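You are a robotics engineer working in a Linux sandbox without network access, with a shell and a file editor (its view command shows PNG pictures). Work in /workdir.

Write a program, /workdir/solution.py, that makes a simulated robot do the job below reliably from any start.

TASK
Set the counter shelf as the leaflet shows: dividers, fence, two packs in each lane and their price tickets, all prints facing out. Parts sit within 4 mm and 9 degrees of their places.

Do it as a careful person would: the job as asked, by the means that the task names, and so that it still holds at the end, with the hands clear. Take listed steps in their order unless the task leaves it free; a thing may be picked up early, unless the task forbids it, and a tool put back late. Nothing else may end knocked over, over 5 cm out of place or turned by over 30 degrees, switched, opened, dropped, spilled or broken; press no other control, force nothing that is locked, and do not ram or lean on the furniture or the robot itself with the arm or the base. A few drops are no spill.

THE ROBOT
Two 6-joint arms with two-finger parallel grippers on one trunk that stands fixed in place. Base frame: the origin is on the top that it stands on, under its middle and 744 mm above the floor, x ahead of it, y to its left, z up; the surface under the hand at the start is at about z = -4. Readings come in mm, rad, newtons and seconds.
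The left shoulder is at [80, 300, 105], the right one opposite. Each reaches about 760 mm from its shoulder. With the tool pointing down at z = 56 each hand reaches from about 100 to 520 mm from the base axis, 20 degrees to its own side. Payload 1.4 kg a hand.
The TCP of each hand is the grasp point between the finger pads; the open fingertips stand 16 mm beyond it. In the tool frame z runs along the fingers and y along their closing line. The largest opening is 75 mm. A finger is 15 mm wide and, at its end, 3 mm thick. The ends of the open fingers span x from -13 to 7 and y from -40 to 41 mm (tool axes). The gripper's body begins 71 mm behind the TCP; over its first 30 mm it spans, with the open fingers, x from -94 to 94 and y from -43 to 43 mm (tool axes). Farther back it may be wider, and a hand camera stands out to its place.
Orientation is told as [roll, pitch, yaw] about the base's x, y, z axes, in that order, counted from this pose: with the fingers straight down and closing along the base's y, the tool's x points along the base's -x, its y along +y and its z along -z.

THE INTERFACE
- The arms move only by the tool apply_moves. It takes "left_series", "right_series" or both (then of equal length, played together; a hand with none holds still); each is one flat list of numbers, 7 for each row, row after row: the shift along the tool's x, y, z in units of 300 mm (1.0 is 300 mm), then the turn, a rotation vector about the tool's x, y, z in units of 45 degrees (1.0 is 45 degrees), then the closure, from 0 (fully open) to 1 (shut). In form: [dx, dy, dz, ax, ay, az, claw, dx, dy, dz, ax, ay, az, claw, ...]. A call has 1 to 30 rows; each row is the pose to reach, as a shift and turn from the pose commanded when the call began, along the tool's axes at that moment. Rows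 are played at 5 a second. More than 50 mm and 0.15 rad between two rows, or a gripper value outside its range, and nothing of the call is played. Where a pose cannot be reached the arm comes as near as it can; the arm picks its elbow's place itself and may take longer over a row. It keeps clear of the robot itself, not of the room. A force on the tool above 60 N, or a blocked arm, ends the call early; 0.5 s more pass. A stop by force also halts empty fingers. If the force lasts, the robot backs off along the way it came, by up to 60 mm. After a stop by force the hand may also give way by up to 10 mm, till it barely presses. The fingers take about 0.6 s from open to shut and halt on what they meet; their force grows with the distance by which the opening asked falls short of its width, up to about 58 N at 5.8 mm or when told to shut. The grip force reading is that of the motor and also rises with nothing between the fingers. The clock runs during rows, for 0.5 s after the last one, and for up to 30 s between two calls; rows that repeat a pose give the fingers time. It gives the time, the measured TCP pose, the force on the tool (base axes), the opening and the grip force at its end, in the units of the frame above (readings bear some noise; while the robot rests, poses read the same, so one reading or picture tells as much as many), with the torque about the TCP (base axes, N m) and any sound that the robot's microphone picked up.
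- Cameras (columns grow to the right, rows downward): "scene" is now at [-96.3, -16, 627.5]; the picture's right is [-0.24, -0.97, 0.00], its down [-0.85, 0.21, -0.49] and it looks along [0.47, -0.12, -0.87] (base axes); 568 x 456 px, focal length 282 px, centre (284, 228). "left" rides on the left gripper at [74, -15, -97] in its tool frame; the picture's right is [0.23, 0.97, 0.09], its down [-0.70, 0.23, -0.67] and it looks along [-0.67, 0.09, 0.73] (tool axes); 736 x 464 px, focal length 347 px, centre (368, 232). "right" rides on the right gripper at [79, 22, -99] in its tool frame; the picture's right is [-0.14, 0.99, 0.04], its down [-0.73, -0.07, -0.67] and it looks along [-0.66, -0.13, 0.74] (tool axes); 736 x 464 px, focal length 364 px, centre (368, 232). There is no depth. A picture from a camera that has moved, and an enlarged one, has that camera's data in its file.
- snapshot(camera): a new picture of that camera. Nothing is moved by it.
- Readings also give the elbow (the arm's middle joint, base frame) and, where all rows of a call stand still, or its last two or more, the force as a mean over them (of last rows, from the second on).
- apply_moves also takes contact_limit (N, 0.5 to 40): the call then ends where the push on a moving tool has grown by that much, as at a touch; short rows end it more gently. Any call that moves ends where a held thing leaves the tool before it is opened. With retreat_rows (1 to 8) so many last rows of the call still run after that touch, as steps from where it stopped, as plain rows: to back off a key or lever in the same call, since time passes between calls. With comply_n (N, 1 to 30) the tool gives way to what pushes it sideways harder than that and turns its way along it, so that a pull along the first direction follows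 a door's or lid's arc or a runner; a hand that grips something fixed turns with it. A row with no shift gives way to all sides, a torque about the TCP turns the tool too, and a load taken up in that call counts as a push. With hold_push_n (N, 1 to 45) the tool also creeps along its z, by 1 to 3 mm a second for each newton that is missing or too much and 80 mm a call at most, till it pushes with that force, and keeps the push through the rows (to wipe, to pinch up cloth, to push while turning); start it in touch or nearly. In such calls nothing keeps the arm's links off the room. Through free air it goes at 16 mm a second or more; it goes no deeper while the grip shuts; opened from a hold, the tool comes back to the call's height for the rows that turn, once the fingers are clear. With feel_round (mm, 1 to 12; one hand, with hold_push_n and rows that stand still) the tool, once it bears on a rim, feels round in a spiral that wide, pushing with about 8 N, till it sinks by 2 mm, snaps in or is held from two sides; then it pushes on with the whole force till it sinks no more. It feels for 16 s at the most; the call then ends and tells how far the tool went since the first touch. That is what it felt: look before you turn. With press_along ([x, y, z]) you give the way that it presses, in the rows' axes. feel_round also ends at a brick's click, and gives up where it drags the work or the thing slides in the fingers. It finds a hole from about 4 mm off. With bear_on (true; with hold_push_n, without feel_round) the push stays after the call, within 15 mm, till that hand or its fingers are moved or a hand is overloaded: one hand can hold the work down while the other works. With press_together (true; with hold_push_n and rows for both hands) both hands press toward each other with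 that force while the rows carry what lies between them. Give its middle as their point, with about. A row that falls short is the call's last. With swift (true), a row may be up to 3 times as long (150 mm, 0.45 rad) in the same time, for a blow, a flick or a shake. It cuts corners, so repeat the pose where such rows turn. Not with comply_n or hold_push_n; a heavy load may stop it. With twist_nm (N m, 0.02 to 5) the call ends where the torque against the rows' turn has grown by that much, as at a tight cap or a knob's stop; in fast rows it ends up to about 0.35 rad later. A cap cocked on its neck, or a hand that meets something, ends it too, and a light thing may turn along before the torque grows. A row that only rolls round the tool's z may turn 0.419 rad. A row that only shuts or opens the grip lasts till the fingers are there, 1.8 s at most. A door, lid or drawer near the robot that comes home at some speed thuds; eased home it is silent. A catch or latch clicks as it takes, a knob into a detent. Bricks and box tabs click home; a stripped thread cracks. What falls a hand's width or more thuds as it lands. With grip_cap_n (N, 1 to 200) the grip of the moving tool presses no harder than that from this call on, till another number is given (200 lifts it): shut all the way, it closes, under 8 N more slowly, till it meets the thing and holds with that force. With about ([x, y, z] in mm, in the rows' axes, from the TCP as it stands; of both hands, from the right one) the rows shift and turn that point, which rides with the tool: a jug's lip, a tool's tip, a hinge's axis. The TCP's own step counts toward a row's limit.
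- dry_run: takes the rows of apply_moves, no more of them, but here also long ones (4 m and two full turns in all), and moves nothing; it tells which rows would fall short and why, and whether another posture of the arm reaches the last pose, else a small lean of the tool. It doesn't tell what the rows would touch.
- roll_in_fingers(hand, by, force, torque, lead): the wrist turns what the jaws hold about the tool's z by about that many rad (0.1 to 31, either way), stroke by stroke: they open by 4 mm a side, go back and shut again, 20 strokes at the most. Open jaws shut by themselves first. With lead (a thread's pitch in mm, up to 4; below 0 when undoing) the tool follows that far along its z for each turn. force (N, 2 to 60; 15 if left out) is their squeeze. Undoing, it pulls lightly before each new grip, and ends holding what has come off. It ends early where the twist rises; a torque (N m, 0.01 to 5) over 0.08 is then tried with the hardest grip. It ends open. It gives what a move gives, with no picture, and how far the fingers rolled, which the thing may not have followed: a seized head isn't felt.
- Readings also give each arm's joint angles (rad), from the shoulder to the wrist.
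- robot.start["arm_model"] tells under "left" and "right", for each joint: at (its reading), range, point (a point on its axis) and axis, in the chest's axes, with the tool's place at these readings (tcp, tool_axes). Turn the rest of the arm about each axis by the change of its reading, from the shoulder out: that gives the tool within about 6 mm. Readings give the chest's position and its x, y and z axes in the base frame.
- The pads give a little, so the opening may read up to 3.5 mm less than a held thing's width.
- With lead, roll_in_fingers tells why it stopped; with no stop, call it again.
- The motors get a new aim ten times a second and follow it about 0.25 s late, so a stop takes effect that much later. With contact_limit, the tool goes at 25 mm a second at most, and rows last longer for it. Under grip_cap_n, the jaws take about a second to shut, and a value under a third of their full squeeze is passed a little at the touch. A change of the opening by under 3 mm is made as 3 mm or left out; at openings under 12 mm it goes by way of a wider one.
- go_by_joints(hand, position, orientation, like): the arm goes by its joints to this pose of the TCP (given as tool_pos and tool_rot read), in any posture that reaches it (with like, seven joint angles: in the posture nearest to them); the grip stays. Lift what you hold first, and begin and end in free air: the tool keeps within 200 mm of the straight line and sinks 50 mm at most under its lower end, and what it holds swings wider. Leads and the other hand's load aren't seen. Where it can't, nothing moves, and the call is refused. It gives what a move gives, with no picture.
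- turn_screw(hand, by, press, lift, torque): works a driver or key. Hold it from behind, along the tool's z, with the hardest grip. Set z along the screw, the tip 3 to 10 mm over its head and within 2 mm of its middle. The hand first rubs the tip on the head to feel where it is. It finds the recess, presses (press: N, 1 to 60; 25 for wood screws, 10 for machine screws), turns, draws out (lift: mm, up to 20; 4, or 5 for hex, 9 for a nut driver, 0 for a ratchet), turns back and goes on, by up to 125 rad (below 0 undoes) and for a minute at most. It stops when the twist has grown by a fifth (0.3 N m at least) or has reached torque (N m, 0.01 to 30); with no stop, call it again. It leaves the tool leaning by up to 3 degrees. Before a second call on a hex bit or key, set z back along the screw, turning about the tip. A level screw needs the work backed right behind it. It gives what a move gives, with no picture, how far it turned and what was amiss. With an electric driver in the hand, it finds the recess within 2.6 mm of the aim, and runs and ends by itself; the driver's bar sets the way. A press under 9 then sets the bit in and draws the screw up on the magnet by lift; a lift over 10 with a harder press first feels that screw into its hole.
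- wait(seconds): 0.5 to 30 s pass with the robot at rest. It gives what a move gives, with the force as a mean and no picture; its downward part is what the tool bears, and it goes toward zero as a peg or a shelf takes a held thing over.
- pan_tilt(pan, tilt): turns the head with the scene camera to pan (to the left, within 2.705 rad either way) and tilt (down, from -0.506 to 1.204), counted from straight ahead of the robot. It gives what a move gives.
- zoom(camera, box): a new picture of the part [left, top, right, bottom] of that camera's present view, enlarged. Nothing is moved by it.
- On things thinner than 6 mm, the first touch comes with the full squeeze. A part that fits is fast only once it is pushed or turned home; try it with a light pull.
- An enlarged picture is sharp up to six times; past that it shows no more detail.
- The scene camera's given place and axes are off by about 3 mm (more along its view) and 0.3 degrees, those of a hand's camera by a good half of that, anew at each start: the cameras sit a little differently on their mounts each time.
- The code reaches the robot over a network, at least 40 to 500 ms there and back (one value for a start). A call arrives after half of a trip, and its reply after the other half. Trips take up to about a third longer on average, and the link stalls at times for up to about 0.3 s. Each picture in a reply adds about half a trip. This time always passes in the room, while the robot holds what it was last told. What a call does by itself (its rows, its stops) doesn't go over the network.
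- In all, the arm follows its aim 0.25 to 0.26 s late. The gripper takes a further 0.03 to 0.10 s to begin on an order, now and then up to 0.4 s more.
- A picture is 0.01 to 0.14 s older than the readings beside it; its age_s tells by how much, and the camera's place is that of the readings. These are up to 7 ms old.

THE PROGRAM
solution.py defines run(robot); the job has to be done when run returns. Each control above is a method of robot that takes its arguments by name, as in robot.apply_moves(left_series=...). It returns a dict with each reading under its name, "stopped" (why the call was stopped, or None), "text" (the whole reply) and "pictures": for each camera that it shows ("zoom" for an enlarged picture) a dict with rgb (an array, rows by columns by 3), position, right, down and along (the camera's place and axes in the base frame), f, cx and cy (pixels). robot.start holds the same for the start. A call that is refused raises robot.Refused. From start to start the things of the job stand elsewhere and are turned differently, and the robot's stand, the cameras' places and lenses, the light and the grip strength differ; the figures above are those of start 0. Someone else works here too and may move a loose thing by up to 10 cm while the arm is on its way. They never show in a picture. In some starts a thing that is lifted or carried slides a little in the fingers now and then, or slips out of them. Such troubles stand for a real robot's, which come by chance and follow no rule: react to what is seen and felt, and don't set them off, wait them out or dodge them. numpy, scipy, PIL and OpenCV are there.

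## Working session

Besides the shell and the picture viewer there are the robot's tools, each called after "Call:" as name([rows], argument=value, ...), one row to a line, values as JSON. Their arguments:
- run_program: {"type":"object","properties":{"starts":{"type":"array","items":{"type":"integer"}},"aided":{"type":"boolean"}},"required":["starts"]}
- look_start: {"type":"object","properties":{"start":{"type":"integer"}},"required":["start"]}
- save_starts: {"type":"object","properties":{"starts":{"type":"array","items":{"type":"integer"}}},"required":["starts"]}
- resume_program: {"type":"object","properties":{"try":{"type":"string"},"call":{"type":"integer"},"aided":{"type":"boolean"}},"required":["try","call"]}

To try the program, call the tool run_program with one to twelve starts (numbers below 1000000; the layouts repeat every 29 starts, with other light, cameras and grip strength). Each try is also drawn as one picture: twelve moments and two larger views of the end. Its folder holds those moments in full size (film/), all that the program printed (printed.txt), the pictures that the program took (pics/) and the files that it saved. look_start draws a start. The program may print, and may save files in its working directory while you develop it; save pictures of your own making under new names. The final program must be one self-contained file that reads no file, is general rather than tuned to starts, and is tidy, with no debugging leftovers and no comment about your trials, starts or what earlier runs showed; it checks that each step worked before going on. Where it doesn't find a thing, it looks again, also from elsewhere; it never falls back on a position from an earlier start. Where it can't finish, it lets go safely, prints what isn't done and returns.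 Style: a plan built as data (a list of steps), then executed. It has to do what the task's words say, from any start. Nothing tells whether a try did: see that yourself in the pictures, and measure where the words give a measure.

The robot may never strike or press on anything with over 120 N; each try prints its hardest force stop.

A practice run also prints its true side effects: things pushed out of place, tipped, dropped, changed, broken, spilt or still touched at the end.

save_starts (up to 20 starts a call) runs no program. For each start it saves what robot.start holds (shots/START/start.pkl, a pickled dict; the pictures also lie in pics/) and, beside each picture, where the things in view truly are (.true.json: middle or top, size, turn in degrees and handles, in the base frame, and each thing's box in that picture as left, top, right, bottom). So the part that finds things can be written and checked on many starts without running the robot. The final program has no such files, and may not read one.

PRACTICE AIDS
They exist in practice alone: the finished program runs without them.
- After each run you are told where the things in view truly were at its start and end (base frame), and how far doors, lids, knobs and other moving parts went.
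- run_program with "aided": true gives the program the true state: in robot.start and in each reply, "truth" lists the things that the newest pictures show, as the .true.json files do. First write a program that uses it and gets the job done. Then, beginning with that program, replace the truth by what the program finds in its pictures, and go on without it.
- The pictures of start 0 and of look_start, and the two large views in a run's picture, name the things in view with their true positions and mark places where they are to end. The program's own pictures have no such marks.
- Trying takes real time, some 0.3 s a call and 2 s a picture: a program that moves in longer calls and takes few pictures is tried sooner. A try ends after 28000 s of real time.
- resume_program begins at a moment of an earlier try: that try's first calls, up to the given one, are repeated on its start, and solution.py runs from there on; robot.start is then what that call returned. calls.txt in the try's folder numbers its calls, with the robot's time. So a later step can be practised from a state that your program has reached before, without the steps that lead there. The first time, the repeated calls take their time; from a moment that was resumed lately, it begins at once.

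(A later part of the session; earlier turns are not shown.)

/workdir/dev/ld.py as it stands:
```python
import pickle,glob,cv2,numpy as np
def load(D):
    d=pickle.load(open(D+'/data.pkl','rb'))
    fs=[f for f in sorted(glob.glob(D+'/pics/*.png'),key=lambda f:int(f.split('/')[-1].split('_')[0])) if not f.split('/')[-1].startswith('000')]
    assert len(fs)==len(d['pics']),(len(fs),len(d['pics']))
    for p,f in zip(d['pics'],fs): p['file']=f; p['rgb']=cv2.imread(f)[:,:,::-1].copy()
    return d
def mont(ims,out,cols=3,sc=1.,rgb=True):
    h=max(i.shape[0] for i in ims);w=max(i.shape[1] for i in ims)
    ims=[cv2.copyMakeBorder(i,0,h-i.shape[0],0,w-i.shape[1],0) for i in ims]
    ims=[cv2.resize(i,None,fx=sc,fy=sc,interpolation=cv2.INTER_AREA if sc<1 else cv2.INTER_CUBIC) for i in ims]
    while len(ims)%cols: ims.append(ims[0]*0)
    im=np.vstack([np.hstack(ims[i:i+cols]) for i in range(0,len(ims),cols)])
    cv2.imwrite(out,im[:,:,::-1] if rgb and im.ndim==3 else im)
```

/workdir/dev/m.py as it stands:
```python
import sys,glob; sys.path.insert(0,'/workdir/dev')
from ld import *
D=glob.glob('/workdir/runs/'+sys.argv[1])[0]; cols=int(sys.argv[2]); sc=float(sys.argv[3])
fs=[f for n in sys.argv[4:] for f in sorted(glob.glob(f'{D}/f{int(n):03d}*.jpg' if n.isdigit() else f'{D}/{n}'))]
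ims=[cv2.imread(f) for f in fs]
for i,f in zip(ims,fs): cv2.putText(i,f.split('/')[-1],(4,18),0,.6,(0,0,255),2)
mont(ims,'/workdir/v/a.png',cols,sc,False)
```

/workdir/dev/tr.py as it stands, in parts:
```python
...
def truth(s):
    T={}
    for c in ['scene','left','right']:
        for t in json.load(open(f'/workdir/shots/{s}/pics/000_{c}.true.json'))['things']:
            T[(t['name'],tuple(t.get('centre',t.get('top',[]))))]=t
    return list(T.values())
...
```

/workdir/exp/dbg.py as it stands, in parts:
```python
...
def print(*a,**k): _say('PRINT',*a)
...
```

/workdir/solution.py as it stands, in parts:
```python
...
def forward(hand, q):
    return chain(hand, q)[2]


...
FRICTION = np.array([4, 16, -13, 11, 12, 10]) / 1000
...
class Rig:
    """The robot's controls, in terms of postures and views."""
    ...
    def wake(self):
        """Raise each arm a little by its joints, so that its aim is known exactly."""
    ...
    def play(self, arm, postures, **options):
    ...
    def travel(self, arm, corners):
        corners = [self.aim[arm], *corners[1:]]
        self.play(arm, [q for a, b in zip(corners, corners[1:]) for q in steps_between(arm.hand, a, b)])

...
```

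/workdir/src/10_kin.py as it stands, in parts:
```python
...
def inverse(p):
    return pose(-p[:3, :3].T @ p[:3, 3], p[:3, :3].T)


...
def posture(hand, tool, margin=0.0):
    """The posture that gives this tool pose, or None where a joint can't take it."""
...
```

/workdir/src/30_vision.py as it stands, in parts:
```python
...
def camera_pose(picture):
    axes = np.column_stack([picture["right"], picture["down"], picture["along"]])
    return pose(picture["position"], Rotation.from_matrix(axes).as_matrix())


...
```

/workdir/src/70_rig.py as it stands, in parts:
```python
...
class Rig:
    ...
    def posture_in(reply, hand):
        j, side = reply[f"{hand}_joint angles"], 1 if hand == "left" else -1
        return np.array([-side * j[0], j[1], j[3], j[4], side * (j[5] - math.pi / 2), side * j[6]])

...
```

```bash
cd /workdir && cat > dev/tt.py <<'E'
import json,sys,glob,math
import numpy as np
d=glob.glob('/workdir/runs/'+sys.argv[1])[0]; name=sys.argv[2]; a,b=(int(x) for x in sys.argv[3:5]) if len(sys.argv)>3 else (0,9999)
last=None; S=None
for l in open(d+'/truth.txt'):
    n,j=l.split(' ',1); t=json.loads(j); t=t['things'] if isinstance(t,dict) else t
    for x in t:
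        if x['name']=='counter shelf': S=x
    o=[]
    for x in t:
        if name in x['name'] and 'centre' in x:
            y=math.radians(S['yaw']); v=np.array(x['centre'])-S['centre']; c,s=math.cos(y),math.sin(y)
            l=(round(c*v[0]+s*v[1],1),round(-s*v[0]+c*v[1],1),x['centre'][2]-S['foot_top_z'][0])
            o.append((x['centre'],x['yaw'],x['tilt']) if abs(l[0])>150 or abs(l[1])>80 or 'counter' in name else ('sh',*map(float,l),(x['yaw']-S['yaw']+180)%360-180,x['tilt'],x['foot_top_z']))
    if o and o!=last and a<=int(n)<=b: print(n,*[x for x in o if not last or x not in last]); last=o
E
python dev/tt.py '020*' fence 180 220; python dev/tt.py '020*' counter; awk '$2>="c78"||1' runs/020_start16/log.txt | awk '{n=substr($2,2)+0} (n>=78&&n<=105)||(n>=128&&n<=162)' | grep -E "hold|glide|PRINT|refit" | cut -c1-150
```

```text
180 ('sh', 4.7, -38.6, 70.0, -1.0, 1, [51.0, 88.0])
181 ('sh', 0.0, -27.5, 44.0, 0.0, 0, [28.0, 61.0])
184 ('sh', -0.6, -26.2, 32.0, 0.0, 1, [15.0, 49.0])
187 ('sh', -0.6, -26.2, 32.0, 0.0, 1, [15.0, 50.0])
190 ('sh', 0.4, -26.6, 48.0, 0.0, 1, [30.0, 65.0])
192 ('sh', -1.0, -33.5, 61.0, 0.0, 0, [45.0, 77.0])
193 ('sh', -0.6, -32.6, 62.0, 0.0, 0, [46.0, 78.0])
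195 ('sh', -5.4, -30.9, 42.0, 0.0, 0, [26.0, 58.0])
198 ('sh', -5.0, -26.8, 42.0, 0.0, 1, [26.0, 59.0])
201 ('sh', -5.0, -26.8, 42.0, 0.0, 1, [26.0, 58.0])
204 ('sh', -6.0, -26.5, 43.0, 0.0, 1, [26.0, 59.0])
206 ('sh', 2.2, -33.5, 69.0, 0.0, 1, [51.0, 87.0])
209 ('sh', 2.6, -26.3, 37.0, 0.0, 2, [18.0, 57.0])
212 ('sh', -0.6, -26.2, 35.0, 0.0, 2, [15.0, 56.0])
215 ('sh', -0.6, -26.2, 36.0, 0.0, 2, [15.0, 57.0])
218 ('sh', 0.4, -26.6, 48.0, -1.0, 3, [27.0, 69.0])
219 ([282.0, 301.0, 681.0], 179.0, 140)
1 ([373.0, 41.0, 59.0], -71.0, 0)
83 ([373.0, 42.0, 59.0], -71.0, 0)
157 ([374.0, 42.0, 59.0], -71.0, 0)
184 ([373.0, 42.0, 59.0], -71.0, 0)
   119 c79   hold #26 s0.78/36 [-0.3  0.4 -0.1  0.2  1.2  0.2] foot-target [ 2.2 -0.7 30.5 -0.  -0.5 -0.3] F [-1.3, 0.8, -0.1]
   122 c80   glide 1 off [-0.1 -0.4  0.3] trim [ 1.7  2.  -1.3 -3.  -0.6 -0.3]
   122 c82   hold #28 s0.85/37 [0.2 0.3 0.1 0.2 1.7 0.3] foot-target [ 0.7  1.  30.1  0.1 -0.5 -0.1] F [0.5, 0.0, -0.3]
   127 c83   glide 13 off [-0.3 -1.3 22.3] trim [ 1.5  1.2  0.2 -3.3  0.4 -0.1]
   127 c85   hold #30 s0.75/36 [0.  0.3 0.1 0.2 1.5 0.2] foot-target [ 0.4  2.7 23.1  1.6  1.3 -0.2] F [-2.9, 0.3, 7.0]
   132 c86   glide 11 off [-0.7 -2.4 25. ] trim [ 1.5  1.2  0.2 -3.3  0.4 -0.1]
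   132 c88   hold #32 s0.76/36 [-0.   0.3  0.1  0.2  1.3  0.2] foot-target [ 0.3  2.8 23.   1.4  1.6 -0.5] F [-4.4, 0.4, 9.6]
   132 c88 PRINT Setback: the divider doesn't go into its place.
   137 c89   glide 11 off [-0.2  0.5 -4.6] trim [ 1.5  1.2  0.2 -3.3  0.4 -0.1]
   138 c93   hold #35 s0.68/36 [ 0.1  0.3 -0.2  0.2  0.3  0.1] foot-target [15.8 -1.1 38.8  0.1  0.6  0.1] F [0.0, 0.4, -0.7]
   142 c94   glide 5 off [ 0.2  1.2 -0.2] trim [ 1.5  1.2  0.2 -3.3  0.4 -0.1]
   142 c96   hold #37 s0.81/36 [ 0.4  0.3 -0.1  0.2  0.7  0.3] foot-target [ 1.9 -0.5 29.   0.  -0.5 -0.4] F [-1.8, 1.2, -1.4]
   145 c97   glide 1 off [-0.8 -0.9  0.2] trim [-0.4  3.1 -3.4  0.2  1.3  2.5]
   145 c99   hold #39 s0.84/36 [0.5 0.3 0.  0.2 1.  0.3] foot-target [ 0.8 -0.  29.6 -0.1 -0.5 -0.1] F [0.4, -0.8, -0.1]
   151 c100   glide 13 off [-0.3  0.   1.9] trim [ 0.6  2.4 -2.  -0.6  2.5  2.1]
   151 c102   hold #41 s0.84/25 [0.6 0.3 0.1 0.2 1.1 0.4] foot-target [ 0.8  0.1  1.  -0.  -0.3  0.1] F [0.6, -1.1, 2.9]
   158 c104   glide 14 off [ 0.   0.3 -3.6] trim [ 0.6  2.4 -2.  -0.6  2.5  2.1]
   158 c105   refit divider True #43 s0.93/81 [-0.2  0.1  0.4 -0.3 -0.1  0.1] front 0.0
   193 c128   glide 1 off [-2.6 -1.2 -3.1] trim [ 1.5 -0.1 -1.6 -4.4  4.6  0.3]
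   193 c130   hold #55 s0.78/48 [ 0.9  0.1 -0.7  0.2 -0.4  0.4] foot-target [ 2.4 -0.4 26.  -0.2 -1.  -0. ] F [-0.4, -1.1, -0.2]
   196 c131   glide 2 off [-2.7 -0.2 -2.8] trim [ 1.8 -1.6 -3.8 -3.3  9.9 -0.4]
   196 c133   hold #57 s0.78/48 [ 0.8  0.  -0.6  0.2 -0.2  0.4] foot-target [ 2.3 -0.8 27.  -0.4 -0.9 -0.1] F [-2.6, 2.1, -1.5]
   201 c134   glide 12 off [-1.3 -0.6  3.9] trim [ 2.1 -4.1 -3.  -6.3 12.  -1.2]
   201 c136   hold #59 s0.90/40 [ 0.6  0.  -0.6  0.2 -0.2  0.4] foot-target [ 1.6  0.3  2.7  0.1 -0.4  0.1] F [1.3, -2.3, 1.2]
   204 c137   glide 3 off [-0.2 -0.1  5.6] trim [ 2.1 -4.1 -3.  -6.3 12.  -1.2]
   204 c139   hold #61 s0.90/39 [ 0.6  0.  -0.6  0.2 -0.1  0.4] foot-target [ 1.4  0.3  2.5  0.4 -0.1 -0.1] F [-4.3, 2.5, -1.2]
   204 c139 PRINT Setback: the divider doesn't go into its place.
   209 c140   glide 11 off [-0.4  0.1  0.6] trim [ 2.1 -4.1 -3.  -6.3 12.  -1.2]
   211 c144   hold #64 s0.70/48 [ 0.5  0.1 -0.   0.1  0.9  0.4] foot-target [21.8  1.1 28.3 -0.4 -1.4 -0.5] F [-2.5, 3.5, -2.6]
   215 c145   glide 6 off [ 0.2 -2.1  2.3] trim [ 2.1 -4.1 -3.  -6.3 12.  -1.2]
   215 c147   hold #66 s0.87/48 [0.4 0.1 0.  0.1 0.9 0.4] foot-target [ 1.8  3.2 33.3  0.3  0.4 -0.3] F [-2.5, 1.6, -1.3]
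   218 c148   glide 2 off [-1.  -1.1  1.2] trim [ 4.4 -4.3  3.4 -7.3  5.8 -1.8]
   218 c150   hold #68 s0.85/47 [0.3 0.1 0.  0.2 1.  0.4] foot-target [ 1.7  1.2 30.7  0.  -0.3 -0.3] F [-1.9, 1.2, -1.6]
   221 c151   glide 1 off [-1.4 -0.1 -2.9] trim [ 4.3 -3.5  5.2 -8.   6.9 -0.3]
   221 c153   hold #70 s0.81/46 [0.3 0.1 0.1 0.2 1.1 0.5] foot-target [ 1.6 -0.3 26.9 -0.1 -0.6  0.1] F [-2.7, 3.5, -1.1]
   224 c154   glide 1 off [-1.3 -0.2 -0.7] trim [ 3.5 -3.2 -0.2 -4.5  8.2 -1.8]
   224 c156   hold #72 s0.83/47 [0.2 0.  0.2 0.2 1.3 0.5] foot-target [ 1.7 -0.3 29.4 -0.1 -0.7 -0.1] F [-0.7, -1.4, 0.6]
   229 c157   glide 13 off [-1.8  0.2  3. ] trim [ 2.6 -4.1  1.8 -6.9 10.5 -1.7]
   229 c159   hold #74 s0.88/37 [0.  0.1 0.1 0.1 1.2 0.5] foot-target [ 1.  -0.1  1.7  0.  -0.4 -0.1] F [0.0, -1.1, 2.0]
   236 c161   glide 14 off [2.8 2.3 1.3] trim [ 2.6 -4.1  1.8 -6.9 10.5 -1.7]
   236 c162   refit divider True #76 s0.95/93 [-0.1  0.3  0.4 -0.4 -0.1 -0.1] front 0.0
```

```bash
cd /workdir && python dev/m.py '020*' 2 0.8 85 89 92 30 && cat > exp/e6.py <<'E'


import pickle
def run(robot):
    rig=Rig(robot); rig.wake(); rnd=np.random.default_rng(1); out=[]
    arm=rig.arms[0]
    W=np.array([1,1,1,1.5,1.5,1.5])
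    prof={'A':(np.linspace(1.2,.3,8),1,1),'B':(np.linspace(1.7,.6,12),1,1),'C':(np.linspace(2.2,.6,14),1,1),'D':(np.linspace(1.7,.6,12),W,1),'E':(np.linspace(1.5,.5,7),1,2),'F':(np.linspace(2.2,.6,8),1,1)}
    for base in ([-.6,.45,1.3,1.05,.2,.5],[-.2,-.2,1.9,1.1,-.3,-1]):
        base=np.array(base); rig.travel(arm,[arm.q,base])
        for k in range(8):
            for name,(amp,w,rep) in prof.items():
                goal=base+rnd.normal(size=6)*np.array([4,4,4,7,7,7])/1000; q0=arm.q
                path=goal+np.outer(np.r_[np.repeat(amp*(-1.)**np.arange(len(amp)),rep),0],FRICTION*w)
                rig.play(arm,path); out.append((name,base,goal,q0,arm.q))
    pickle.dump(out,open('d.pkl','wb'))
    robot.pan_tilt(pan=2.6,tilt=-.5)
E
cat src/*.py exp/e6.py > solution.py; python -c "
import solution as S,numpy as np
for b in ([-.6,.45,1.3,1.05,.2,.5],[-.2,-.2,1.9,1.1,-.3,-1]): print(S.forward('left',np.array(b))[:3,3])"
```

```text
[422.72040207  66.83077108 117.94474887]
[329.24003131 231.36825647 154.01645454]
```

View /workdir/v/a.png

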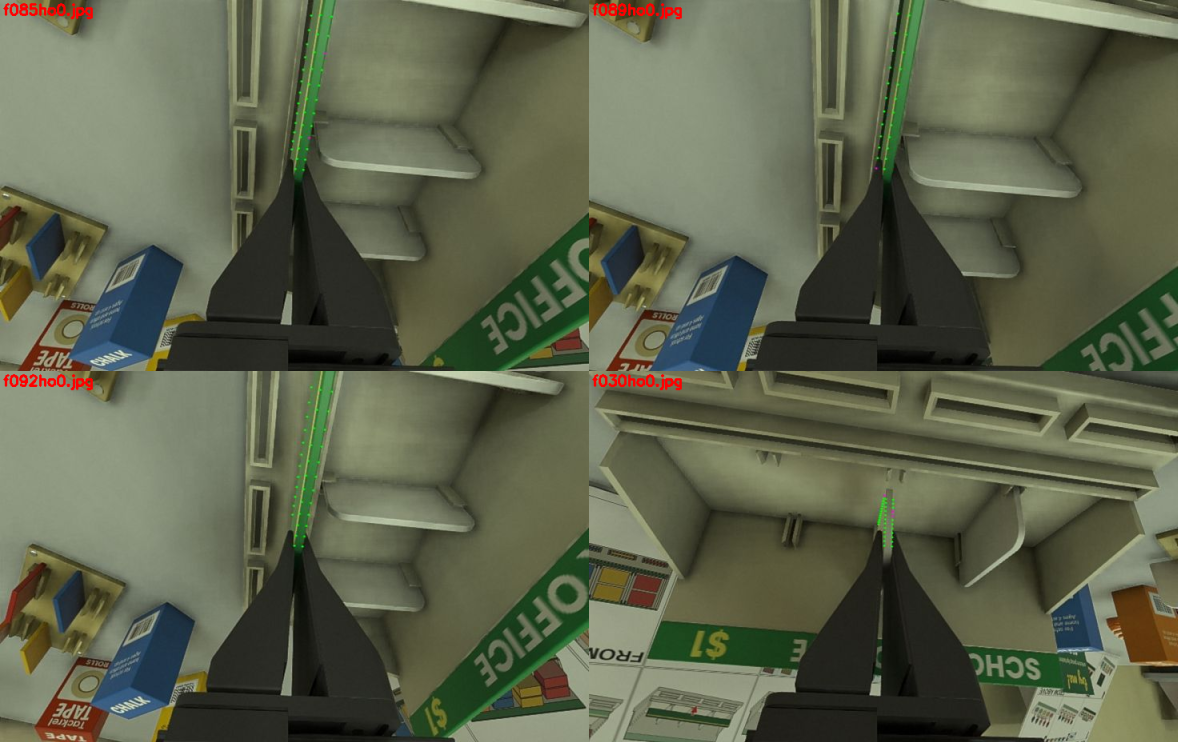

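```bash
cd /workdir && sed -i 's/\[-.6,.45,1.3,1.05,.2,.5\],\[-.2,-.2,1.9,1.1,-.3,-1\]/[-.3,.25,1.25,1.2,.2,.5],[-.2,-.3,1.8,1.2,-.3,-1]/' exp/e6.py && cat src/*.py exp/e6.py > solution.py; python -c "
import solution as S,numpy as np
for b in ([-.3,.25,1.25,1.2,.2,.5],[-.2,-.3,1.8,1.2,-.3,-1]): print(S.forward('left',np.array(b))[:3,3])"
```

```text
[439.6993671  195.4877569  203.46608887]
[316.80678907 233.88859945 203.83909286]
```

Call:
run_program(starts=[16,5,9,22], aided=true)

```text
start 16: the program ran to its end; ended at 301 s after 101 calls; force stops 0; side effects: none; picture: runs/021_start16/film.png
truly, at the start (base frame, mm): counter shelf middle [373.0, 41.0, 59.0], turned -71.0 degrees; shelf divider middle [330.0, 353.0, 27.0], turned -102.0 degrees; shelf divider middle [334.0, 324.0, 27.0], turned -111.0 degrees; shelf divider middle [300.0, 299.0, 27.0], turned -111.0 degrees; front fence middle [234.0, 75.0, 21.0], turned -102.0 degrees; tape pack middle [183.0, 117.0, 36.0], turned -103.0 degrees; tape pack middle [248.0, -285.0, 36.0], turned -173.0 degrees; red price ticket middle [194.0, -144.0, 21.0], turned -102.0 degrees; crayon box middle [353.0, -272.0, 44.0], turned 49.0 degrees; crayon box middle [237.0, 396.0, 44.0], turned 72.0 degrees; yellow price ticket middle [197.0, -228.0, 21.0], turned -87.0 degrees; chalk box middle [447.0, 289.0, 40.0], turned 168.0 degrees; chalk box middle [296.0, -165.0, 40.0], turned 60.0 degrees; blue price ticket middle [225.0, -142.0, 21.0], turned -85.0 degrees; glue stick pack middle [423.0, 408.0, 42.0], turned 95.0 degrees; glue stick pack middle [419.0, -383.0, 42.0], turned -60.0 degrees
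truly, at the end (base frame, mm): counter shelf middle [373.0, 41.0, 59.0], turned -71.0 degrees; shelf divider middle [330.0, 353.0, 27.0], turned -102.0 degrees; shelf divider middle [334.0, 324.0, 27.0], turned -111.0 degrees; shelf divider middle [300.0, 299.0, 27.0], turned -111.0 degrees; crayon box middle [353.0, -272.0, 44.0], turned 49.0 degrees; chalk box middle [447.0, 289.0, 40.0], turned 168.0 degrees; glue stick pack middle [423.0, 408.0, 42.0], turned 95.0 degrees; glue stick pack middle [419.0, -383.0, 42.0], turned -60.0 degrees; blue swirl top middle [426.0, 507.0, 18.0], turned -15.0 degrees; leaflet middle [632.0, 4.0, 131.0], turned -103.0 degrees; orange swirl top middle [514.0, 538.0, 18.0], turned -179.0 degrees; tester sign middle [588.0, 510.0, 62.0], turned -102.0 degrees

start 5: the program ran to its end; ended at 304 s after 101 calls; force stops 0; side effects: none; picture: runs/021_start5/film.png
truly, at the start (base frame, mm): counter shelf middle [372.0, 165.0, 58.0], turned -89.0 degrees; shelf divider middle [286.0, 426.0, 23.0], turned -95.0 degrees; shelf divider middle [252.0, 388.0, 23.0], turned -89.0 degrees; shelf divider middle [257.0, 352.0, 23.0], turned -82.0 degrees; front fence middle [225.0, 125.0, 17.0], turned -93.0 degrees; tape pack middle [329.0, -282.0, 33.0], turned 137.0 degrees; tape pack middle [107.0, -5.0, 33.0], turned -57.0 degrees; red price ticket middle [268.0, -98.0, 17.0], turned -93.0 degrees; crayon box middle [169.0, 406.0, 41.0], turned 61.0 degrees; crayon box middle [515.0, -240.0, 41.0], turned -140.0 degrees; yellow price ticket middle [254.0, -186.0, 17.0], turned -87.0 degrees; chalk box middle [173.0, 229.0, 37.0], turned -3.0 degrees; chalk box middle [491.0, 68.0, 37.0], turned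 -170.0 degrees; blue price ticket middle [232.0, -93.0, 17.0], turned -100.0 degrees; glue stick pack middle [403.0, 512.0, 39.0], turned -1.0 degrees; glue stick pack middle [482.0, -161.0, 39.0], turned 156.0 degrees
truly, at the end (base frame, mm): counter shelf middle [372.0, 165.0, 58.0], turned -89.0 degrees; tape pack middle [329.0, -282.0, 33.0], turned 137.0 degrees; crayon box middle [515.0, -240.0, 41.0], turned -140.0 degrees; glue stick pack middle [403.0, 512.0, 39.0], turned -1.0 degrees; glue stick pack middle [482.0, -161.0, 39.0], turned 156.0 degrees; leaflet middle [633.0, 118.0, 119.0], turned -94.0 degrees

start 9: the program ran to its end; ended at 331 s after 101 calls; force stops 0; side effects: none; picture: runs/021_start9/film.png
truly, at the start (base frame, mm): counter shelf middle [335.0, -23.0, 62.0], turned -95.0 degrees; shelf divider middle [276.0, 288.0, 27.0], turned -90.0 degrees; shelf divider middle [265.0, 246.0, 27.0], turned -96.0 degrees; shelf divider middle [266.0, 223.0, 27.0], turned -92.0 degrees; front fence middle [222.0, 10.0, 21.0], turned -92.0 degrees; tape pack middle [157.0, 104.0, 37.0], turned -153.0 degrees; tape pack middle [437.0, -260.0, 37.0], turned 141.0 degrees; red price ticket middle [228.0, -291.0, 21.0], turned -82.0 degrees; crayon box middle [493.0, 145.0, 45.0], turned -103.0 degrees; crayon box middle [330.0, -345.0, 45.0], turned -101.0 degrees; yellow price ticket middle [276.0, -225.0, 21.0], turned -92.0 degrees; chalk box middle [370.0, 405.0, 41.0], turned -169.0 degrees; chalk box middle [308.0, 348.0, 41.0], turned 25.0 degrees; blue price ticket middle [239.0, -206.0, 21.0], turned -104.0 degrees; glue stick pack middle [472.0, -67.0, 43.0], turned -81.0 degrees; glue stick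 pack middle [143.0, -28.0, 43.0], turned -178.0 degrees
truly, at the end (base frame, mm): counter shelf middle [335.0, -23.0, 62.0], turned -95.0 degrees; tape pack middle [437.0, -260.0, 37.0], turned 141.0 degrees; crayon box middle [493.0, 145.0, 45.0], turned -103.0 degrees; crayon box middle [330.0, -345.0, 45.0], turned -101.0 degrees; chalk box middle [370.0, 405.0, 41.0], turned -169.0 degrees; chalk box middle [308.0, 348.0, 41.0], turned 25.0 degrees; glue stick pack middle [472.0, -67.0, 43.0], turned -81.0 degrees; blue swirl top middle [356.0, 473.0, 16.0], turned -29.0 degrees; tester sign middle [498.0, 499.0, 60.0], turned -92.0 degrees; leaflet middle [622.0, -21.0, 126.0], turned -91.0 degrees; orange swirl top middle [409.0, 578.0, 16.0], turned 108.0 degrees

start 22: the program ran to its end; ended at 325 s after 101 calls; force stops 0; side effects: none; picture: runs/021_start22/film.png
truly, at the start (base frame, mm): counter shelf middle [293.0, 113.0, 56.0], turned -95.0 degrees; shelf divider middle [265.0, 386.0, 22.0], turned -99.0 degrees; shelf divider middle [257.0, 351.0, 22.0], turned -96.0 degrees; shelf divider middle [244.0, 312.0, 22.0], turned -90.0 degrees; front fence middle [192.0, 78.0, 17.0], turned -94.0 degrees; tape pack middle [496.0, 366.0, 32.0], turned 70.0 degrees; tape pack middle [233.0, 490.0, 32.0], turned 162.0 degrees; red price ticket middle [229.0, -136.0, 17.0], turned 86.0 degrees; crayon box middle [407.0, 275.0, 39.0], turned -147.0 degrees; crayon box middle [508.0, -256.0, 39.0], turned 96.0 degrees; yellow price ticket middle [197.0, -208.0, 17.0], turned 92.0 degrees; chalk box middle [386.0, -275.0, 36.0], turned -25.0 degrees; chalk box middle [70.0, -144.0, 36.0], turned 159.0 degrees;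 blue price ticket middle [175.0, -141.0, 17.0], turned 86.0 degrees; glue stick pack middle [408.0, 155.0, 38.0], turned -23.0 degrees; glue stick pack middle [414.0, 60.0, 38.0], turned 112.0 degrees
truly, at the end (base frame, mm): counter shelf middle [293.0, 113.0, 56.0], turned -95.0 degrees; shelf divider middle [265.0, 386.0, 22.0], turned -99.0 degrees; tape pack middle [496.0, 366.0, 32.0], turned 70.0 degrees; crayon box middle [407.0, 275.0, 39.0], turned -147.0 degrees; crayon box middle [508.0, -256.0, 39.0], turned 96.0 degrees; chalk box middle [386.0, -275.0, 36.0], turned -25.0 degrees; glue stick pack middle [408.0, 155.0, 38.0], turned -23.0 degrees; glue stick pack middle [414.0, 60.0, 38.0], turned 112.0 degrees; leaflet middle [569.0, 48.0, 131.0], turned -96.0 degrees; blue swirl top middle [341.0, 526.0, 13.0], turned -40.0 degrees; tester sign middle [485.0, 568.0, 58.0], turned -94.0 degrees; orange swirl top middle [434.0, 579.0, 13.0], turned -153.0 degrees
```

```bash
cd /workdir; cat > dev/d6.py <<'E'
import pickle,glob,sys,numpy as np
sys.path.insert(0,'/workdir'); import solution as S
np.set_printoptions(precision=1,suppress=True,linewidth=200)
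for f in sorted(glob.glob('runs/'+sys.argv[1]+'/d.pkl')):
    d=pickle.load(open(f,'rb')); print(f)
    for n in sorted({x[0] for x in d}):
        e=np.array([x[4]-x[2] for x in d if x[0]==n])*1000
        c=np.array([(S.forward('left',x[4])-S.forward('left',x[2]))[:3,3] for x in d if x[0]==n]); h=len(c)//2
        c0=np.vstack([c[:h]-c[:h].mean(0),c[h:]-c[h:].mean(0)])
        print(' ',n,'mean',e.mean(0),'sd',e.std(0),'mm',np.sqrt((c**2).mean(0)),c0.std(0))
E
python dev/d6.py '021*'
```

```text
runs/021_start16/d.pkl
  A mean [ 0.6  2.2  1.2  1.8  0.5 -0.8] sd [2.5 2.9 2.3 2.9 1.9 2. ] mm [0.6 1.  1.6] [0.5 0.9 0.7]
  B mean [ 1.5  1.5  1.5  0.7  0.9 -0.6] sd [1.5 2.2 4.6 3.4 1.1 1.7] mm [0.4 0.9 1.3] [0.4 0.5 0.9]
  C mean [-0.1  1.   2.6  0.6  0.7 -0.5] sd [2.1 2.6 3.9 3.  2.3 1.8] mm [0.8 0.6 1.6] [0.7 0.6 0.8]
  D mean [ 0.1  2.   0.   2.2  0.8 -1.1] sd [2.3 2.8 4.8 3.3 2.8 2.2] mm [0.9 0.5 1.4] [0.8 0.4 1. ]
  E mean [ 0.7  1.4  1.5  0.9  0.5 -0.6] sd [1.8 2.8 4.1 3.7 1.7 2.1] mm [0.6 0.8 1.2] [0.5 0.7 0.6]
  F mean [-0.2  0.9  1.8  0.8 -0.2 -0.2] sd [2.3 2.6 3.1 2.3 2.2 2.4] mm [0.6 0.7 1.1] [0.5 0.7 0.5]
runs/021_start22/d.pkl
  A mean [ 0.7  2.3  1.4  1.1 -0.2 -1.1] sd [2.2 2.4 3.6 2.3 1.4 2.2] mm [0.6 0.7 1.9] [0.5 0.6 1. ]
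  B mean [0.2 1.9 0.8 0.5 1.1 0.2] sd [1.7 2.2 2.7 2.3 2.7 2.3] mm [0.6 0.7 1.1] [0.6 0.5 0.5]
  C mean [ 1.3  1.3  1.2  0.5 -0.5 -1.4] sd [1.8 2.6 2.9 2.5 2.6 2.8] mm [0.6 0.6 1.3] [0.5 0.5 0.7]
  D mean [ 0.7  2.2  0.3 -0.3  0.2 -1. ] sd [1.9 2.1 3.7 2.5 1.7 2. ] mm [0.6 0.7 1.2] [0.5 0.6 0.7]
  E mean [ 1.   1.9  0.2  1.6  0.7 -1.1] sd [2.1 2.3 3.1 1.6 2.2 2.2] mm [0.5 0.7 1.3] [0.5 0.5 0.8]
  F mean [ 0.6  2.2  1.   0.4  0.3 -0.2] sd [2.  2.8 4.3 3.  2.1 2.5] mm [0.5 0.7 1.5] [0.5 0.6 0.6]
runs/021_start5/d.pkl
  A mean [ 0.5  2.6  0.7  0.5 -0.1 -0.4] sd [2.5 3.4 3.5 2.3 1.8 2. ] mm [0.5 0.8 1.7] [0.4 0.7 0.9]
  B mean [ 0.   2.5  1.2  0.9  0.7 -0.8] sd [2.2 1.6 3.8 3.9 1.6 1.4] mm [0.7 0.6 1.7] [0.7 0.5 0.7]
  C mean [ 0.5  0.8 -0.4  3.  -0.6 -1. ] sd [2.3 2.1 3.  3.5 2.1 2.1] mm [0.8 0.6 0.8] [0.6 0.6 0.6]
  D mean [ 0.9  1.9  1.6  0.1 -0.  -1.1] sd [2.3 3.  4.1 3.  2.2 2.2] mm [0.5 0.8 1.5] [0.5 0.8 0.8]
  E mean [-0.7  2.8 -0.3  1.6  2.5  1.8] sd [2.8 3.2 4.9 3.2 1.8 2.7] mm [0.8 0.7 1.6] [0.7 0.7 1.2]
  F mean [ 0.7  1.5  2.5 -0.2  0.5  0.6] sd [2.5 3.1 4.7 3.6 3.5 2.2] mm [0.7 0.7 1.7] [0.7 0.6 0.7]
runs/021_start9/d.pkl
  A mean [-0.   2.8  0.2  2.1  0.2 -0.3] sd [1.3 2.  2.5 2.6 1.9 1.5] mm [0.7 0.5 1.4] [0.6 0.5 0.8]
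  B mean [ 0.2  2.3  0.7  1.2 -0.8 -1.1] sd [1.4 2.6 2.5 2.3 2.5 1.9] mm [0.6 0.5 1.2] [0.6 0.4 0.6]
  C mean [-0.2  1.7  1.4  0.6 -0.7 -0.8] sd [1.7 2.3 3.5 2.7 1.7 2.4] mm [0.6 0.4 1.2] [0.5 0.4 0.6]
  D mean [ 0.2  0.5  2.   0.8 -1.  -1.9] sd [1.7 2.3 3.8 3.4 2.  2.3] mm [0.6 0.5 1.2] [0.4 0.5 0.8]
  E mean [-0.1  2.6  1.3  0.3  1.  -0.4] sd [1.3 2.1 3.3 2.2 2.5 2.6] mm [0.6 0.6 1.4] [0.4 0.6 0.5]
  F mean [ 0.7  1.7  0.6  1.8 -0.5 -1.8] sd [1.9 2.2 3.1 2.5 2.1 1.7] mm [0.5 0.6 1.1] [0.4 0.5 0.6]
```

```bash
cd /workdir && ls runs/020_start16/pics | tail -42 | grep left.json; python - <<'E'
import json,glob,numpy as np,solution as S,pickle
np.set_printoptions(precision=3,suppress=True,linewidth=200)
st=pickle.load(open('shots/16/start.pkl','rb'))
mount=S.inverse(S.forward('left',S.Rig.posture_in(st,'left')))@S.camera_pose(st['pictures']['left'])
fs=sorted(glob.glob('runs/020_start16/pics/*left.json'))
print(json.load(open(fs[-1])))
for f in fs[22:]:
    d=json.load(open(f)); d=d.get('camera',d) if isinstance(d.get('camera'),dict) else d
    T=S.camera_pose(d)@S.inverse(mount); print(f[-14:],S.posture('left',T,-.2),T[:3,3].round(1))
E
```

```text
224_left.json
227_left.json
231_left.json
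234_left.json
239_left.json
242_left.json
246_left.json
249_left.json
{'position': [315.5, 104.5, 148.0], 'right': [0.9026, 0.4302, -0.014], 'down': [0.3288, -0.6679, 0.6677], 'along': [0.2779, -0.6073, -0.7443], 'f': 355.6, 'cx': 368.0, 'cy': 232.0, 'age_s': 0.041}
/115_left.json [-0.757  0.405  1.511  1.042  0.349  1.039] [363.5  42.4  78.2]
/118_left.json [-0.759  0.409  1.501  1.047  0.355  1.045] [364.5  41.5  79.2]
/122_left.json [-0.76   0.422  1.597  0.935  0.36   1.051] [364.7  41.8  50.8]
/125_left.json [-0.762  0.411  1.466  1.085  0.364  1.055] [365.1  41.4  87.5]
/131_left.json [ 0.169 -0.207  2.181  0.829 -0.207 -0.499] [316.8 330.   82.3]
/133_left.json [ 0.176 -0.19   2.233  0.761 -0.219 -0.507] [318.  330.4  66.3]
/136_left.json [ 0.179 -0.164  2.32   0.646 -0.225 -0.511] [317.3 330.2  40.3]
/144_left.json [-0.839  0.635  1.107  1.238  0.361  1.119] [375.9 -19.1  91.4]
/147_left.json [-0.783  0.698  1.049  1.234  0.331  1.074] [398.1 -12.   79.4]
/150_left.json [-0.782  0.707  1.041  1.238  0.33   1.075] [398.7 -12.2  77.6]
/154_left.json [-0.784  0.705  1.051  1.229  0.331  1.08 ] [398.4 -12.8  75.8]
/157_left.json [-0.786  0.702  1.052  1.231  0.336  1.081] [398.  -12.6  77. ]
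/160_left.json [-0.789  0.688  1.173  1.11   0.342  1.085] [398.2 -13.3  52.5]
/164_left.json [-0.788  0.68   1.191  1.093  0.343  1.081] [398.6 -12.6  51.8]
/169_left.json [-0.833  0.669  1.097  1.227  0.351  1.121] [379.6 -21.5  79.2]
/172_left.json [-0.801  0.684  1.063  1.212  0.373  1.09 ] [399.5 -15.4  83. ]
/176_left.json [-0.794  0.685  1.069  1.211  0.363  1.086] [399.4 -13.4  80.6]
/179_left.json [-0.793  0.683  1.087  1.2    0.363  1.092] [398.9 -12.   77.1]
/182_left.json [-0.793  0.683  1.077  1.209  0.363  1.091] [399.  -12.1  79.5]
/186_left.json [-0.795  0.677  1.196  1.09   0.366  1.089] [398.9 -12.2  52.2]
/189_left.json [-0.789  0.678  1.033  1.247  0.376  1.082] [402.2  -9.2  93.2]
/195_left.json [-1.022  0.246  1.777  1.155 -0.013 -0.76 ] [235.5  67.   68.7]
/197_left.json [-1.025  0.245  1.816  1.101 -0.015 -0.768] [235.6  65.2  58.7]
/199_left.json [-1.026  0.245  1.814  1.104 -0.023 -0.767] [233.8  64.4  59. ]
/201_left.json [-1.026  0.267  1.872  1.027 -0.026 -0.768] [233.1  64.8  38. ]
/209_left.json [-0.816  0.701  1.026  1.415 -0.027 -0.443] [345.7  17.   87.3]
/212_left.json [-0.789  0.728  1.084  1.348 -0.031 -0.459] [354.8  23.5  61.6]
/216_left.json [-0.788  0.718  1.149  1.285 -0.032 -0.456] [354.5  24.1  49.3]
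/219_left.json [-0.788  0.711  1.158  1.278 -0.031 -0.456] [354.4  24.2  49.8]
/224_left.json [-0.804  0.717  1.034  1.416 -0.032 -0.444] [347.1  22.   79.5]
/227_left.json [-0.79   0.699  1.145  1.318 -0.035 -0.456] [349.6  27.2  59.1]
/231_left.json [-0.78   0.707  1.129  1.325 -0.042 -0.464] [353.1  28.1  59.3]
/234_left.json [-0.78   0.709  1.126  1.327 -0.042 -0.464] [353.2  28.   59.1]
/239_left.json [-0.805  0.71   1.016  1.423 -0.032 -0.442] [348.2  19.6  86.2]
/242_left.json [-0.78   0.707  1.14   1.29  -0.058 -0.47 ] [355.5  22.2  55.1]
/246_left.json [-0.781  0.679  1.196  1.248 -0.048 -0.468] [354.4  24.9  52.4]
/249_left.json [-0.782  0.67   1.209  1.238 -0.046 -0.468] [354.   25.1  52.7]
```

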